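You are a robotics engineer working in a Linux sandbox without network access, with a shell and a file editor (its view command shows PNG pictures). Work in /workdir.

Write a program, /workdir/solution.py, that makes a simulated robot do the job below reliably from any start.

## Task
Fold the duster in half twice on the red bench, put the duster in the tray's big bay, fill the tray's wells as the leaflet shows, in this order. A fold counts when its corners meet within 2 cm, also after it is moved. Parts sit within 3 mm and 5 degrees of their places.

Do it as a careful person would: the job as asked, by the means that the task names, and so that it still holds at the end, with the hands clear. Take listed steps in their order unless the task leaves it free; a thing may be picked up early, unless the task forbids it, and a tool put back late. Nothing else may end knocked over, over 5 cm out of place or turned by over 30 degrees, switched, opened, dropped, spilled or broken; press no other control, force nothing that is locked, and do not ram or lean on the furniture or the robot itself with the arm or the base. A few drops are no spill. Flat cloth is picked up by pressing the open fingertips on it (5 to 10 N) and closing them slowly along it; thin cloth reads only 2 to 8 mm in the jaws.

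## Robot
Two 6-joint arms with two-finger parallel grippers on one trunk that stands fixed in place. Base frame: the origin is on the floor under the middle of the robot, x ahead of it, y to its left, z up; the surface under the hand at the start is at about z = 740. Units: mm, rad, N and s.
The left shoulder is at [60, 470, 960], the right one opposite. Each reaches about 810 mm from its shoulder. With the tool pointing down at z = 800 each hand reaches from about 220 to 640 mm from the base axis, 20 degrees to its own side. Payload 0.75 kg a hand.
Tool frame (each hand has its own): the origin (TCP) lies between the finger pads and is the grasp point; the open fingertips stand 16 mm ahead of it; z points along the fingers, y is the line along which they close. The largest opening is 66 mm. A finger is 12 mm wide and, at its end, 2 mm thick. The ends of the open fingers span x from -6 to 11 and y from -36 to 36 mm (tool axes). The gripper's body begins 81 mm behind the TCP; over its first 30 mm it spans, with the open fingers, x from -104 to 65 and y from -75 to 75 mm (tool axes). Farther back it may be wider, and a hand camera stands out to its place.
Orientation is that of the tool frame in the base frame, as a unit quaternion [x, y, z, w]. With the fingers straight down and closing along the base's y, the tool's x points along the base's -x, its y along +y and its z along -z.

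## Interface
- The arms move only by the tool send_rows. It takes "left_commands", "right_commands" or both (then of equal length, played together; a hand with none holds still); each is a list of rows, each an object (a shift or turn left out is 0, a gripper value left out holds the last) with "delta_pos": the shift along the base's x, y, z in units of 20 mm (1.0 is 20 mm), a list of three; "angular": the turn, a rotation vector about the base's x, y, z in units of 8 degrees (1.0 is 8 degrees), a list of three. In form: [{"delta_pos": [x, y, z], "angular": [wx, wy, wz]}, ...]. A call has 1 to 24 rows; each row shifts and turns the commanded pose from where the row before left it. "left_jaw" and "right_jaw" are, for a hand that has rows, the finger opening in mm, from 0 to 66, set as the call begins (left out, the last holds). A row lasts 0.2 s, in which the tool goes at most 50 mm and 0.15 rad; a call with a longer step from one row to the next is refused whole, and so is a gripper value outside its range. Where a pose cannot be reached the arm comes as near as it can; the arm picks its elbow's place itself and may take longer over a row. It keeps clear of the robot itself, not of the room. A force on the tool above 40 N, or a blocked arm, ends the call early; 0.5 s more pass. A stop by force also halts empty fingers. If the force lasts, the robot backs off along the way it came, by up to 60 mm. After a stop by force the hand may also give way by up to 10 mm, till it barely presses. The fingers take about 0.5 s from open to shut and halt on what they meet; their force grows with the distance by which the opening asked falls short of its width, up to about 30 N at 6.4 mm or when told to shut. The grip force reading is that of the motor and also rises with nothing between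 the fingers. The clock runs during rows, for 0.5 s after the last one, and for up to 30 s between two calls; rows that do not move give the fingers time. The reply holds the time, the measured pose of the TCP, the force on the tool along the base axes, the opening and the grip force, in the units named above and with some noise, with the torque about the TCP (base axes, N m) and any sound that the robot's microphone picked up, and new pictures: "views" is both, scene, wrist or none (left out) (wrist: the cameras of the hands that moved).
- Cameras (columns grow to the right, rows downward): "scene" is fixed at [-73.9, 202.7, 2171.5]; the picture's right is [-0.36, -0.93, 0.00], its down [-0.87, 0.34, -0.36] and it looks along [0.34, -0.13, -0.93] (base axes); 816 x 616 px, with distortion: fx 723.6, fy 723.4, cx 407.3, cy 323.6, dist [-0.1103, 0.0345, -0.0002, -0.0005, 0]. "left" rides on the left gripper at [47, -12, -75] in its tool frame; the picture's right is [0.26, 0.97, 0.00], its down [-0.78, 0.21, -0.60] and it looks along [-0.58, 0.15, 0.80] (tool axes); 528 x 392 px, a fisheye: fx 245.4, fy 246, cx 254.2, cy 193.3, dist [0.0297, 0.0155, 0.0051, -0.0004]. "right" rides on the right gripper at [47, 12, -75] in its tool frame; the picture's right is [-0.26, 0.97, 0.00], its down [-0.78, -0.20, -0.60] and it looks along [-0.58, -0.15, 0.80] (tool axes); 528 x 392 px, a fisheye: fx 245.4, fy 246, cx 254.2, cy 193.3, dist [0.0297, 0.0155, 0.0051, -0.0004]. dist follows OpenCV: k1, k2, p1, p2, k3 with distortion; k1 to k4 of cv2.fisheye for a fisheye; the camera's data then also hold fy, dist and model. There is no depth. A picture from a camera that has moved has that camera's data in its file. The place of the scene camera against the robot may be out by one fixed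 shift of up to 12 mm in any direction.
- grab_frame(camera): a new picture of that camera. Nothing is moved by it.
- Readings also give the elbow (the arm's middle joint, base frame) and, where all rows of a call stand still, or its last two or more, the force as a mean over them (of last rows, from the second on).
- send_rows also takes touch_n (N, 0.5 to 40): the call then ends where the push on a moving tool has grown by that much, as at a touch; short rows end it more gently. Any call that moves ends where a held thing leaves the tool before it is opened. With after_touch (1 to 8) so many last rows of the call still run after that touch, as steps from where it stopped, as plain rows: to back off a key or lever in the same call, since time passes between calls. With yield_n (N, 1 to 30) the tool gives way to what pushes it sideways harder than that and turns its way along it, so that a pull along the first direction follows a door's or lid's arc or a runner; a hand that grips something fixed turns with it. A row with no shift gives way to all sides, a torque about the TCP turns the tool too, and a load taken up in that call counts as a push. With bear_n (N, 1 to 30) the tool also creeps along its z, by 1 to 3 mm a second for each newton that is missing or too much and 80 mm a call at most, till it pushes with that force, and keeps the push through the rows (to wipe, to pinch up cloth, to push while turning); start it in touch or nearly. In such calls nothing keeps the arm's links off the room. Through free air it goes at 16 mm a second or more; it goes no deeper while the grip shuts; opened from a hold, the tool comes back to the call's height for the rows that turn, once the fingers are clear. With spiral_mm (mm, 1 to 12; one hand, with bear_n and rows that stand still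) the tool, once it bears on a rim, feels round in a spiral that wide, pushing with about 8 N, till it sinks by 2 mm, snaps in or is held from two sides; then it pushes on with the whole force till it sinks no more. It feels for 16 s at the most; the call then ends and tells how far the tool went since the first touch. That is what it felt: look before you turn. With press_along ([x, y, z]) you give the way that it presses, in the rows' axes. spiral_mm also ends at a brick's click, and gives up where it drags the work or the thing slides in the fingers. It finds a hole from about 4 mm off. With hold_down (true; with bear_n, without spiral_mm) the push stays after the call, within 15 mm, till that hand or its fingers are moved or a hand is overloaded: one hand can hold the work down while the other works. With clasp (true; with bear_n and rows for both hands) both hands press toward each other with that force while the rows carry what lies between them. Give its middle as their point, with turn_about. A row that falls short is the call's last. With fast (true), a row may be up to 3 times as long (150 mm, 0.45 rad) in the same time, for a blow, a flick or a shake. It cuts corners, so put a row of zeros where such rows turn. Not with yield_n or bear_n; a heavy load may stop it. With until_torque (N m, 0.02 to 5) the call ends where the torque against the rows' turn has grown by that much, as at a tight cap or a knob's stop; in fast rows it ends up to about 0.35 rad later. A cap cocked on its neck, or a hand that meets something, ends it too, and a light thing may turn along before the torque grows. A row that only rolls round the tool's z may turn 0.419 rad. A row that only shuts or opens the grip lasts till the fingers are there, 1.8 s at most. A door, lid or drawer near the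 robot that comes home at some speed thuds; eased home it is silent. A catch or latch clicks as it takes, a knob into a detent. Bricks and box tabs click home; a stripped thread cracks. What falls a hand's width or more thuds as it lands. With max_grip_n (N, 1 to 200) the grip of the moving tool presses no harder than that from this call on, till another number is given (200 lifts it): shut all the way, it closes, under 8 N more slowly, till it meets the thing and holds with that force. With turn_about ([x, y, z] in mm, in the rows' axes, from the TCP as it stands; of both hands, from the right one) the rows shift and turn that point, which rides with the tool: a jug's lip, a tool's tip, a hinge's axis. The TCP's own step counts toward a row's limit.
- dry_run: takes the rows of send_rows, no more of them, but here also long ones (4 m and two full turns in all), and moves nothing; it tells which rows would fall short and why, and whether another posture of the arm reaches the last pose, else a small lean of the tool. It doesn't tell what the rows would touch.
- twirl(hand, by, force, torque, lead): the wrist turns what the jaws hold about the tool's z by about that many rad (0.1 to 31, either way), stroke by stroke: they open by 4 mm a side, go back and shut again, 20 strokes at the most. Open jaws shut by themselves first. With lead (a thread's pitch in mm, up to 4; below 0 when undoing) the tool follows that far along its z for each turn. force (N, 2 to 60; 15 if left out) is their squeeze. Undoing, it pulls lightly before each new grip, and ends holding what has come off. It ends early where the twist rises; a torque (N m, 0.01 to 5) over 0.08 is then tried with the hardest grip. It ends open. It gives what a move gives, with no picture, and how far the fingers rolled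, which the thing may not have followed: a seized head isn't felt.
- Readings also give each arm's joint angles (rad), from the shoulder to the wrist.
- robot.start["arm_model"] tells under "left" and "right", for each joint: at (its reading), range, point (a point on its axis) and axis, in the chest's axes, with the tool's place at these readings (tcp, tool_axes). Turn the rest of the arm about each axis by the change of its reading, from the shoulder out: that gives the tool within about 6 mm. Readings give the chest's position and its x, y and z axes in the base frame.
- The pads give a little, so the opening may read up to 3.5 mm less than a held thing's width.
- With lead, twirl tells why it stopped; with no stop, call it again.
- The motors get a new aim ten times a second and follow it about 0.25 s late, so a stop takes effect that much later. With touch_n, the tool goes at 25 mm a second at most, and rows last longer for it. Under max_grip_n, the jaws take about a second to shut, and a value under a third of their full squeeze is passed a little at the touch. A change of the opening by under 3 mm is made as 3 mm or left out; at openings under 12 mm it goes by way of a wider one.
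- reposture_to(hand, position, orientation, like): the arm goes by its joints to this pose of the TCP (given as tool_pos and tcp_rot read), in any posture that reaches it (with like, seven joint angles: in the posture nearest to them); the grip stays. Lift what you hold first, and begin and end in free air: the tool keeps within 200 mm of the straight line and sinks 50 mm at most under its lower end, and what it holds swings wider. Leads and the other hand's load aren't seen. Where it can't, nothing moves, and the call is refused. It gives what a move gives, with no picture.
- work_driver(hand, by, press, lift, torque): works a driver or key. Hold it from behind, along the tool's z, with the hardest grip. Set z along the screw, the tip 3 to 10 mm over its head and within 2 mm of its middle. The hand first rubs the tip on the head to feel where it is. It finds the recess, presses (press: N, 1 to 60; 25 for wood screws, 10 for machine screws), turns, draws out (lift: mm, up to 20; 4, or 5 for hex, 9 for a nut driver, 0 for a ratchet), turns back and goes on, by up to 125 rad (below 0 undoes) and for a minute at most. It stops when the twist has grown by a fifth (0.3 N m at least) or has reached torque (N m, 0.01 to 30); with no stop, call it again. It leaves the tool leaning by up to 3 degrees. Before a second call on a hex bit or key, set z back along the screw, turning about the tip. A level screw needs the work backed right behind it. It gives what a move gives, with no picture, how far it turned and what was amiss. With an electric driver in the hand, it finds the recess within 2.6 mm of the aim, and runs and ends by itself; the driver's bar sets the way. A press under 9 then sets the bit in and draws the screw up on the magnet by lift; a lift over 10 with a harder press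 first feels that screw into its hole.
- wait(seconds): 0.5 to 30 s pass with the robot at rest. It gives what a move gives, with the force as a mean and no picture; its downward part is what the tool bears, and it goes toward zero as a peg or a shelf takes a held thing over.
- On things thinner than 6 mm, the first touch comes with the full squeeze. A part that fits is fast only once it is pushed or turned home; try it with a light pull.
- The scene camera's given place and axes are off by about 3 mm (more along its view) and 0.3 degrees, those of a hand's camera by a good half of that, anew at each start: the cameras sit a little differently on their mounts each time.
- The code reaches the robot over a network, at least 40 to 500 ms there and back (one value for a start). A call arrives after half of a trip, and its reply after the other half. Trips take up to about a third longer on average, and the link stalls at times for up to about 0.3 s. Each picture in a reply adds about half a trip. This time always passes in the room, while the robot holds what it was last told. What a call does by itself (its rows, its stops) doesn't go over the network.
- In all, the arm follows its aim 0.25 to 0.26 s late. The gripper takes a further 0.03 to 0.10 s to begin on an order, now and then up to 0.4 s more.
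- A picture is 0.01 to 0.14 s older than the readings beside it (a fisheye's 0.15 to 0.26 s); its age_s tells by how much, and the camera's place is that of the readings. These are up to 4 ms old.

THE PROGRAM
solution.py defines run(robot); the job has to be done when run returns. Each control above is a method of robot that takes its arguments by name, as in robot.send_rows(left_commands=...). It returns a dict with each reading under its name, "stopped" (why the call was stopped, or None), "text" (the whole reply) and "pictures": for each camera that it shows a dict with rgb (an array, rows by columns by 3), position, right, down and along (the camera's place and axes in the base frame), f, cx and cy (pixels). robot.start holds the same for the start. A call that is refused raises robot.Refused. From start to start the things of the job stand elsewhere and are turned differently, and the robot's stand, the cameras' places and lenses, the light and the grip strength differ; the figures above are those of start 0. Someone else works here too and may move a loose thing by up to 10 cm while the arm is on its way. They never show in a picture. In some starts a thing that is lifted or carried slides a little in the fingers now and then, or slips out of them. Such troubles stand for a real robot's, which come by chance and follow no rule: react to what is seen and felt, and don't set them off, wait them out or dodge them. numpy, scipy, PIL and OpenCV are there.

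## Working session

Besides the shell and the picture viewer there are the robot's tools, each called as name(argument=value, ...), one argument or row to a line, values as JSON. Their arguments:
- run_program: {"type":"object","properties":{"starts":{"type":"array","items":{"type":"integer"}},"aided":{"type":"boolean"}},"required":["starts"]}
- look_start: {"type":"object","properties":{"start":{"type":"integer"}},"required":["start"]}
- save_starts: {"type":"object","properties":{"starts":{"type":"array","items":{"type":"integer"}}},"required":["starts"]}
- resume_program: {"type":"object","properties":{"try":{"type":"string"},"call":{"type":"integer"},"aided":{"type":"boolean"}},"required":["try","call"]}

Start 0 reads:
t: 0.0
left_tool_pos: [413.0, 260.2, 1007.5]
left_tcp_rot: [0.001, 1.0, 0.004, -0.004]
left_ft_force: [0.0, -0.6, 0.5]
left_torque: [0.02, -0.01, 0.0]
left_finger_gap: 66.1
left_grip_force: 0.1
left_joint angles: [0.538, 0.19, 0.0, 1.503, 0.0, 1.463, 0.536]
left_elbow: [159.1, 410.9, 1243.0]
right_tool_pos: [333.6, -117.8, 985.4]
right_tcp_rot: [0.0, 1.0, -0.006, -0.004]
right_ft_force: [0.3, 0.1, 0.4]
right_torque: [0.04, -0.04, 0.01]
right_finger_gap: 66.1
right_grip_force: 0.0
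right_joint angles: [0.911, 0.323, 0.0, 1.382, 0.0, 1.452, 0.909]
right_elbow: [153.1, -349.9, 1225.9]
chest position: [-0.1, -0.0, 959.9]
chest axes: [[1.0, 0.0, 0.0], [0.0, 1.0, 0.0], [0.0, 0.0, 1.0]]
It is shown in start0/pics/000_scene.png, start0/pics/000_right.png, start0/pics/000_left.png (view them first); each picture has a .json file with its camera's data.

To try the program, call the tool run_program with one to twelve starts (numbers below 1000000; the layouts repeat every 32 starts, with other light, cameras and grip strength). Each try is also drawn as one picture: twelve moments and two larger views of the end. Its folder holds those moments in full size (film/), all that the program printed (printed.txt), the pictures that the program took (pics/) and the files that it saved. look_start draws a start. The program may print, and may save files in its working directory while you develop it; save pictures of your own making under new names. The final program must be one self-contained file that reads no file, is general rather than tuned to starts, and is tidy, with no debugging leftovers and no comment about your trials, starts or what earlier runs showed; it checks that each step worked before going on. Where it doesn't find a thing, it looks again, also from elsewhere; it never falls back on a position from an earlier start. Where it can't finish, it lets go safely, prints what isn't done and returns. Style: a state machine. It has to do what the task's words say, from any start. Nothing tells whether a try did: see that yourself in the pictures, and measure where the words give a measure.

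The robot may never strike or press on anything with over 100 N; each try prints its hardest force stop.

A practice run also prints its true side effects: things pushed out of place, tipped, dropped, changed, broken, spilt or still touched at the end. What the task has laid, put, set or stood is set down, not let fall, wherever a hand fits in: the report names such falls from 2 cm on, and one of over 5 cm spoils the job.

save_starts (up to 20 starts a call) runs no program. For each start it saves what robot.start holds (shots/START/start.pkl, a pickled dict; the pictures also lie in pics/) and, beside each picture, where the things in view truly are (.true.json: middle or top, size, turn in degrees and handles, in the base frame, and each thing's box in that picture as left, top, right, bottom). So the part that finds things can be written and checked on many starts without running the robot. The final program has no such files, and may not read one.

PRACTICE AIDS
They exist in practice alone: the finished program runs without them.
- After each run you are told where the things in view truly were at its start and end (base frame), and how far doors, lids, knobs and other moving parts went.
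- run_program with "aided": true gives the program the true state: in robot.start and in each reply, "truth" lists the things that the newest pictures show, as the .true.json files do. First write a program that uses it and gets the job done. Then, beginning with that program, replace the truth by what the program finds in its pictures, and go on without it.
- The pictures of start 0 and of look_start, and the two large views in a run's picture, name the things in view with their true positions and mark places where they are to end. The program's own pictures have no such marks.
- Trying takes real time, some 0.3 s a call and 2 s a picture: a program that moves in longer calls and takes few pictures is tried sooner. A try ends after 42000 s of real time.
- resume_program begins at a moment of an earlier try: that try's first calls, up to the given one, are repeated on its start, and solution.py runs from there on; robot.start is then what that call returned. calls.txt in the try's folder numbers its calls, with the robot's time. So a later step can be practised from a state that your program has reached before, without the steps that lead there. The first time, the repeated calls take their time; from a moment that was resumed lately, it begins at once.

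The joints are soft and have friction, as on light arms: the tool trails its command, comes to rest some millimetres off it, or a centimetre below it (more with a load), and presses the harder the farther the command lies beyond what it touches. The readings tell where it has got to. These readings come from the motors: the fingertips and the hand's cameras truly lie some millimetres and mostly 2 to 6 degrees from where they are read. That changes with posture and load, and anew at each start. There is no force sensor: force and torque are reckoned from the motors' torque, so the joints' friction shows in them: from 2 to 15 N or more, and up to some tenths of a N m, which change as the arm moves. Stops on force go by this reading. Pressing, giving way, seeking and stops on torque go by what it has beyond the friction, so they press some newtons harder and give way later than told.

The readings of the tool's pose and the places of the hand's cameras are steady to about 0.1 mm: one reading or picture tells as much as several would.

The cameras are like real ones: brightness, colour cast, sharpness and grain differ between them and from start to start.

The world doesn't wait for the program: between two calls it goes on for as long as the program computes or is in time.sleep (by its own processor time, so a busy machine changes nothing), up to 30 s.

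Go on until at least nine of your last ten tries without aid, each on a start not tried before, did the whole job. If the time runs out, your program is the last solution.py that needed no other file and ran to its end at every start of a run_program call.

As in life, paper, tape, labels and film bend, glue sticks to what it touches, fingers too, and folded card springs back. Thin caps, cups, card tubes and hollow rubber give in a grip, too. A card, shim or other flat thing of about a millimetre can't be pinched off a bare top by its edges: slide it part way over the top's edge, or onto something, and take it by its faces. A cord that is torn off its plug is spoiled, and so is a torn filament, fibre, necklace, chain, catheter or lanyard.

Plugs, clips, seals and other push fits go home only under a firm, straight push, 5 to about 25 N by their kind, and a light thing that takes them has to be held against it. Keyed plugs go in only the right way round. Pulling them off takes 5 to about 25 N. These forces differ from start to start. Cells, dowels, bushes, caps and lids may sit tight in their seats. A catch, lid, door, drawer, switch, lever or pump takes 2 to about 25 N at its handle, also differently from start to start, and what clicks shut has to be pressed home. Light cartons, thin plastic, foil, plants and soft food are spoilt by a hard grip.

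```bash
cd /workdir; ls -laR . | head -50; cat start0/pics/*.json; nproc; free -g; python3 -c "import cv2, scipy, numpy; print(cv2.__version__, scipy.__version__, numpy.__version__)"
```

```text
.:
total 16
drwxr-xr-x  4 agent agent 4096 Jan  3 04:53 .
drwxr-xr-x 22 root  root  4096 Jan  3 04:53 ..
drwxr-xr-x  2 agent agent 4096 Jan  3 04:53 pics
drwxr-xr-x  3 agent agent 4096 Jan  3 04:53 start0

./pics:
total 8
drwxr-xr-x 2 agent agent 4096 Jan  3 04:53 .
drwxr-xr-x 4 agent agent 4096 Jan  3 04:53 ..

./start0:
total 12
drwxr-xr-x 3 agent agent 4096 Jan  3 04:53 .
drwxr-xr-x 4 agent agent 4096 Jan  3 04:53 ..
drwxr-xr-x 2 agent agent 4096 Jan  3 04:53 pics

./start0/pics:
total 1168
drwxr-xr-x 2 agent agent   4096 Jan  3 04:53 .
drwxr-xr-x 3 agent agent   4096 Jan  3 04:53 ..
-rw-r--r-- 1 agent agent    272 Jan  1  1970 000_left.json
-rw-r--r-- 1 agent agent 264773 Jan  1  1970 000_left.png
-rw-r--r-- 1 agent agent    274 Jan  1  1970 000_right.json
-rw-r--r-- 1 agent agent 254940 Jan  1  1970 000_right.png
-rw-r--r-- 1 agent agent    277 Jan  1  1970 000_scene.json
-rw-r--r-- 1 agent agent 647514 Jan  1  1970 000_scene.png
{"position": [365.8, 247.8, 1082.7], "right": [-0.2553, 0.9668, 0.0081], "down": [0.7813, 0.2013, 0.5907], "along": [0.5694, 0.1572, -0.8068], "f": 245.4, "cx": 254.2, "cy": 193.3, "fy": 246.0, "dist": [0.0297, 0.0155, 0.0051, -0.0004], "model": "fisheye", "age_s": 0.209}{"position": [288.2, -105.0, 1061.6], "right": [0.2555, 0.9666, -0.0157], "down": [0.7815, -0.1969, 0.5922], "along": [0.5693, -0.1636, -0.8057], "f": 245.4, "cx": 254.2, "cy": 193.3, "fy": 246.0, "dist": [0.0297, 0.0155, 0.0051, -0.0004], "model": "fisheye", "age_s": 0.21}{"position": [-73.9, 202.7, 2171.5], "right": [-0.3616, -0.9323, 0.0], "down": [-0.8686, 0.3369, -0.3634], "along":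 [0.3388, -0.1314, -0.9316], "f": 723.6, "cx": 407.3, "cy": 323.6, "fy": 723.4, "dist": [-0.1103, 0.0345, -0.0002, -0.0005, 0], "model": "radial", "age_s": 0.093}2
               total        used        free      shared  buff/cache   available
Mem:               3           0           3           0           0           3
Swap:              0           0           0
4.12.0 1.16.1 2.3.5
```

View /workdir/start0/pics/000_scene.png

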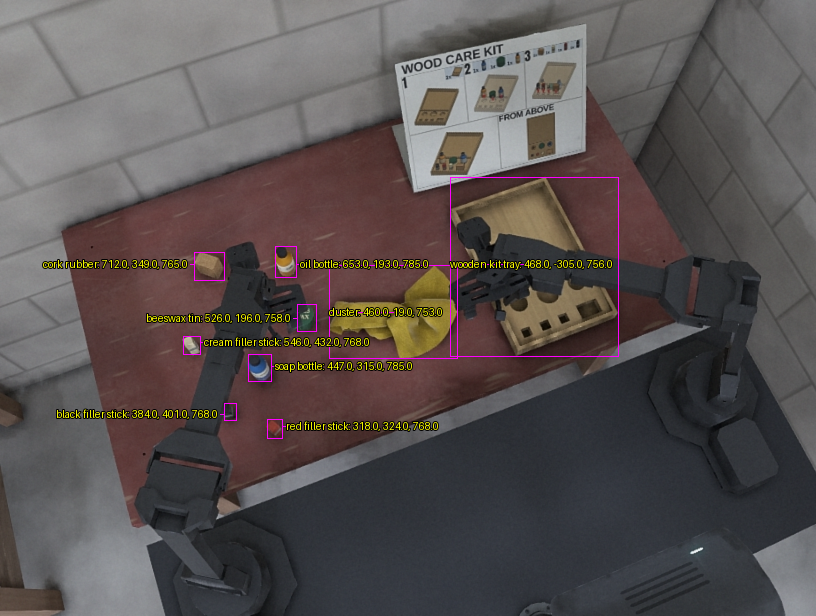

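View /workdir/start0/pics/000_right.png

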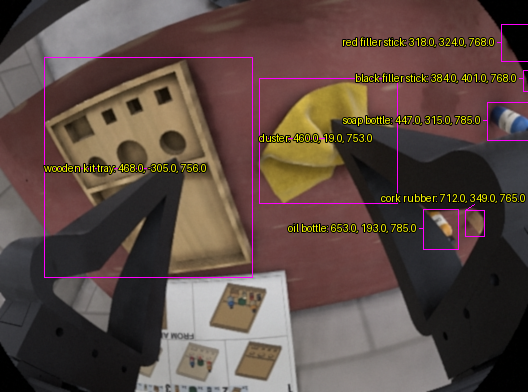

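View /workdir/start0/pics/000_left.png

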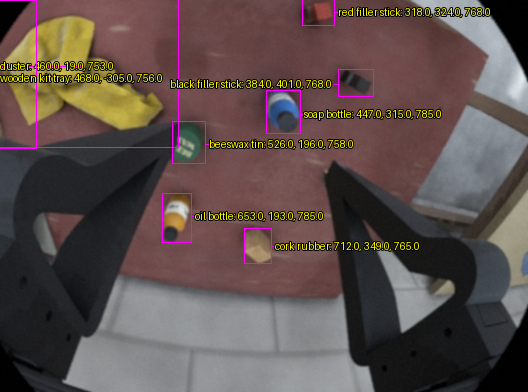

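save_starts(
  starts=[0,1,2,3,4,5,6,7,8,9,10,11,12,13,14,15],
)

```text
shots/0: start.pkl, pics/000_scene.true.json, pics/000_right.true.json, pics/000_left.true.json
shots/1: start.pkl, pics/000_scene.true.json, pics/000_right.true.json, pics/000_left.true.json
shots/2: start.pkl, pics/000_scene.true.json, pics/000_right.true.json, pics/000_left.true.json
shots/3: start.pkl, pics/000_scene.true.json, pics/000_right.true.json, pics/000_left.true.json
shots/4: start.pkl, pics/000_scene.true.json, pics/000_right.true.json, pics/000_left.true.json
shots/5: start.pkl, pics/000_scene.true.json, pics/000_right.true.json, pics/000_left.true.json
shots/6: start.pkl, pics/000_scene.true.json, pics/000_right.true.json, pics/000_left.true.json
shots/7: start.pkl, pics/000_scene.true.json, pics/000_right.true.json, pics/000_left.true.json
shots/8: start.pkl, pics/000_scene.true.json, pics/000_right.true.json, pics/000_left.true.json
shots/9: start.pkl, pics/000_scene.true.json, pics/000_right.true.json, pics/000_left.true.json
shots/10: start.pkl, pics/000_scene.true.json, pics/000_right.true.json, pics/000_left.true.json
shots/11: start.pkl, pics/000_scene.true.json, pics/000_right.true.json, pics/000_left.true.json
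shots/12: start.pkl, pics/000_scene.true.json, pics/000_right.true.json, pics/000_left.true.json
shots/13: start.pkl, pics/000_scene.true.json, pics/000_right.true.json, pics/000_left.true.json
shots/14: start.pkl, pics/000_scene.true.json, pics/000_right.true.json, pics/000_left.true.json
shots/15: start.pkl, pics/000_scene.true.json, pics/000_right.true.json, pics/000_left.true.json
```

```bash
cd /workdir; ls -R shots/0; cat shots/0/pics/000_scene.true.json; python3 -c "
import pickle,pprint
d=pickle.load(open('shots/0/start.pkl','rb'))
for k,v in d.items():
    if k=='pictures':
        for c,p in v.items(): print(c,{a:(b if a!='rgb' else b.shape) for a,b in p.items()})
    else: print(k,':',v)
"
```

```text
shots/0:
pics
start.pkl

shots/0/pics:
000_left.json
000_left.png
000_left.true.json
000_right.json
000_right.png
000_right.true.json
000_scene.json
000_scene.png
000_scene.true.json
{"time_s": 0.0, "things": [{"name": "duster", "centre": [460.0, 19.0, 753.0], "corners": [[373.0, 38.0, 741.0], [427.0, -118.0, 766.0], [545.0, -109.0, 741.0], [525.0, 127.0, 759.0]], "top_z": 782.0, "own_corners": [[466.0, 135.0, 741.0], [474.0, 25.0, 741.0], [545.0, -109.0, 741.0], [373.0, 38.0, 741.0]], "lies_open": 0.3, "box": [329, 265, 457, 358]}, {"name": "red bench", "top": [590.0, 0.0, 740.0], "size": [1280.0, 680.0], "yaw": -90.0}, {"name": "oil bottle", "centre": [653.0, 193.0, 785.0], "size": [36.0, 36.0, 90.0], "yaw": -113.0, "tilt": 0, "foot_top_z": [740.0, 830.0], "box": [275, 246, 296, 277]}, {"name": "beeswax tin", "centre": [526.0, 196.0, 758.0], "size": [50.0, 50.0, 36.0], "yaw": -110.0, "tilt": 0, "foot_top_z": [740.0, 776.0], "box": [297, 304, 316, 331]}, {"name": "soap bottle", "centre": [447.0, 315.0, 785.0], "size": [36.0, 36.0, 90.0], "yaw": -22.0, "tilt":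 0, "foot_top_z": [740.0, 830.0], "box": [248, 354, 271, 381]}, {"name": "black filler stick", "centre": [384.0, 401.0, 768.0], "size": [18.0, 18.0, 56.0], "yaw": -100.0, "tilt": 0, "foot_top_z": [740.0, 796.0], "box": [224, 403, 236, 420]}, {"name": "red filler stick", "centre": [318.0, 324.0, 768.0], "size": [18.0, 18.0, 56.0], "yaw": 31.0, "tilt": 0, "foot_top_z": [740.0, 796.0], "box": [267, 419, 282, 438]}, {"name": "cream filler stick", "centre": [546.0, 432.0, 768.0], "size": [18.0, 18.0, 56.0], "yaw": 94.0, "tilt": 0, "foot_top_z": [740.0, 796.0], "box": [183, 336, 200, 354]}, {"name": "cork rubber", "centre": [712.0, 349.0, 765.0], "size": [46.0, 30.0, 50.0], "yaw": 48.0, "tilt": 0, "foot_top_z": [740.0, 790.0], "box": [194, 252, 224, 280]}, {"name": "wooden kit tray", "centre": [468.0, -305.0, 756.0], "size": [232.0, 356.0, 32.0], "yaw": -90.0, "tilt": 0, "foot_top_z": [740.0, 772.0], "box": [450, 177, 618, 356]}]}stopped : None
text : t: 0.0
left_tool_pos: [413.0, 260.2, 1007.5]
left_tcp_rot: [0.001, 1.0, 0.004, -0.004]
left_ft_force: [0.0, -0.6, 0.5]
left_torque: [0.02, -0.01, 0.0]
left_finger_gap: 66.1
left_grip_force: 0.1
left_joint angles: [0.538, 0.19, 0.0, 1.503, 0.0, 1.463, 0.536]
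left_elbow: [159.1, 410.9, 1243.0]
right_tool_pos: [333.6, -117.8, 985.4]
right_tcp_rot: [0.0, 1.0, -0.006, -0.004]
right_ft_force: [0.3, 0.1, 0.4]
right_torque: [0.04, -0.04, 0.01]
right_finger_gap: 66.1
right_grip_force: 0.0
right_joint angles: [0.911, 0.323, 0.0, 1.382, 0.0, 1.452, 0.909]
right_elbow: [153.1, -349.9, 1225.9]
chest position: [-0.1, -0.0, 959.9]
chest axes: [[1.0, 0.0, 0.0], [0.0, 1.0, 0.0], [0.0, 0.0, 1.0]]
t : 0.0
left_tool_pos : [413.0, 260.2, 1007.5]
left_tcp_rot : [0.001, 1.0, 0.004, -0.004]
left_ft_force : [0.0, -0.6, 0.5]
left_torque : [0.02, -0.01, 0.0]
left_finger_gap : 66.1
left_grip_force : 0.1
left_joint angles : [0.538, 0.19, 0.0, 1.503, 0.0, 1.463, 0.536]
left_elbow : [159.1, 410.9, 1243.0]
right_tool_pos : [333.6, -117.8, 985.4]
right_tcp_rot : [0.0, 1.0, -0.006, -0.004]
right_ft_force : [0.3, 0.1, 0.4]
right_torque : [0.04, -0.04, 0.01]
right_finger_gap : 66.1
right_grip_force : 0.0
right_joint angles : [0.911, 0.323, 0.0, 1.382, 0.0, 1.452, 0.909]
right_elbow : [153.1, -349.9, 1225.9]
chest position : [-0.1, -0.0, 959.9]
chest axes : [[1.0, 0.0, 0.0], [0.0, 1.0, 0.0], [0.0, 0.0, 1.0]]
scene {'position': array([ -73.9,  202.7, 2171.5]), 'right': array([-0.3616, -0.9323,  0.    ]), 'down': array([-0.8686,  0.3369, -0.3634]), 'along': array([ 0.3388, -0.1314, -0.9316]), 'f': 723.6, 'cx': 407.3, 'cy': 323.6, 'fy': 723.4, 'dist': array([-0.1103,  0.0345, -0.0002, -0.0005,  0.    ]), 'model': 'radial', 'age_s': 0.093, 'rgb': (616, 816, 3)}
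right {'position': array([ 288.2, -105. , 1061.6]), 'right': array([ 0.2555,  0.9666, -0.0157]), 'down': array([ 0.7815, -0.1969,  0.5922]), 'along': array([ 0.5693, -0.1636, -0.8057]), 'f': 245.4, 'cx': 254.2, 'cy': 193.3, 'fy': 246.0, 'dist': array([ 0.0297,  0.0155,  0.0051, -0.0004]), 'model': 'fisheye', 'age_s': 0.21, 'rgb': (392, 528, 3)}
left {'position': array([ 365.8,  247.8, 1082.7]), 'right': array([-0.2553,  0.9668,  0.0081]), 'down': array([0.7813, 0.2013, 0.5907]), 'along': array([ 0.5694,  0.1572, -0.8068]), 'f': 245.4, 'cx': 254.2, 'cy': 193.3, 'fy': 246.0, 'dist': array([ 0.0297,  0.0155,  0.0051, -0.0004]), 'model': 'fisheye', 'age_s': 0.209, 'rgb': (392, 528, 3)}
arm_model : {'left': {'at': [0.53669, 0.18972, 0.0, 1.50203, -0.0007, 1.46189, 0.53512], 'range': [[-3.05433, 3.05433], [-1.81514, 1.22173], [0.0, 0.0], [0.03491, 3.10669], [-3.05433, 3.05433], [-1.8326, 2.19911], [-3.05433, 3.05433]], 'point': [[60.0, 470.0, -48.1], [60.0, 470.0, 0.0], [60.0, 470.0, 0.0], [158.9, 411.2, 283.4], [329.5, 309.6, 259.3], [414.8, 258.9, 247.2], [413.8, 259.6, 142.5]], 'axis': [[0.0, 0.0, -1.0], [0.5113, 0.8594, 0.0], [0.0, 0.0, 0.0], [0.5113, 0.8594, 0.0], [-0.8531, 0.5076, 0.1206], [0.5114, 0.8593, 0.0007], [0.0099, -0.0067, 0.9999]], 'slides': [False, False, False, False, False, False, False], 'tcp': [412.9, 260.2, 47.5], 'tool_axes': [[-1.0, 0.001, 0.0091], [0.001, 1.0, 0.0067], [-0.0091, 0.0067, -0.9999]]}, 'right': {'at': [0.91036, 0.32341, 0.0, 1.3823, -0.00017, 1.45211, 0.90932], 'range': [[-3.05433, 3.05433], [-1.81514, 1.22173], [0.0, 0.0], [0.03491, 3.10669], [-3.05433, 3.05433], [-1.8326, 2.19911], [-3.05433, 3.05433]], 'point': [[60.0, -470.0, -48.0], [60.0, -470.0, 0.0], [60.0, -470.0, 0.0], [153.1, -350.1, 265.5], [274.7, -193.6, 238.6], [335.5, -115.3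, 225.1], [334.5, -116.7, 120.4]], 'axis': [[0.0, 0.0, 1.0], [-0.7897, 0.6135, 0.0], [0.0, 0.0, 0.0], [-0.7897, 0.6135, 0.0], [0.6079, 0.7825, -0.1346], [-0.7897, 0.6134, -0.0002], [-0.0098, -0.013, -0.9999]], 'slides': [False, False, False, False, False, False, False], 'tcp': [333.6, -117.9, 25.4], 'tool_axes': [[-1.0, -0.0002, 0.0091], [-0.0003, 0.9999, -0.013], [-0.0091, -0.013, -0.9999]]}}
```

```bash
cd /workdir; mkdir -p tmp; python3 -c "
import pickle,numpy as np,cv2
for g in range(4):
    ims=[]
    for s in range(g*4,g*4+4):
        d=pickle.load(open(f'shots/{s}/start.pkl','rb'))
        im=d['pictures']['scene']['rgb'][:,:,::-1].copy()
        cv2.putText(im,str(s),(10,30),0,1,(0,255,255),2)
        ims.append(im)
    cv2.imwrite(f'tmp/m{g}.png',np.vstack([np.hstack(ims[:2]),np.hstack(ims[2:])]))
"
```

```text
(no output)
```

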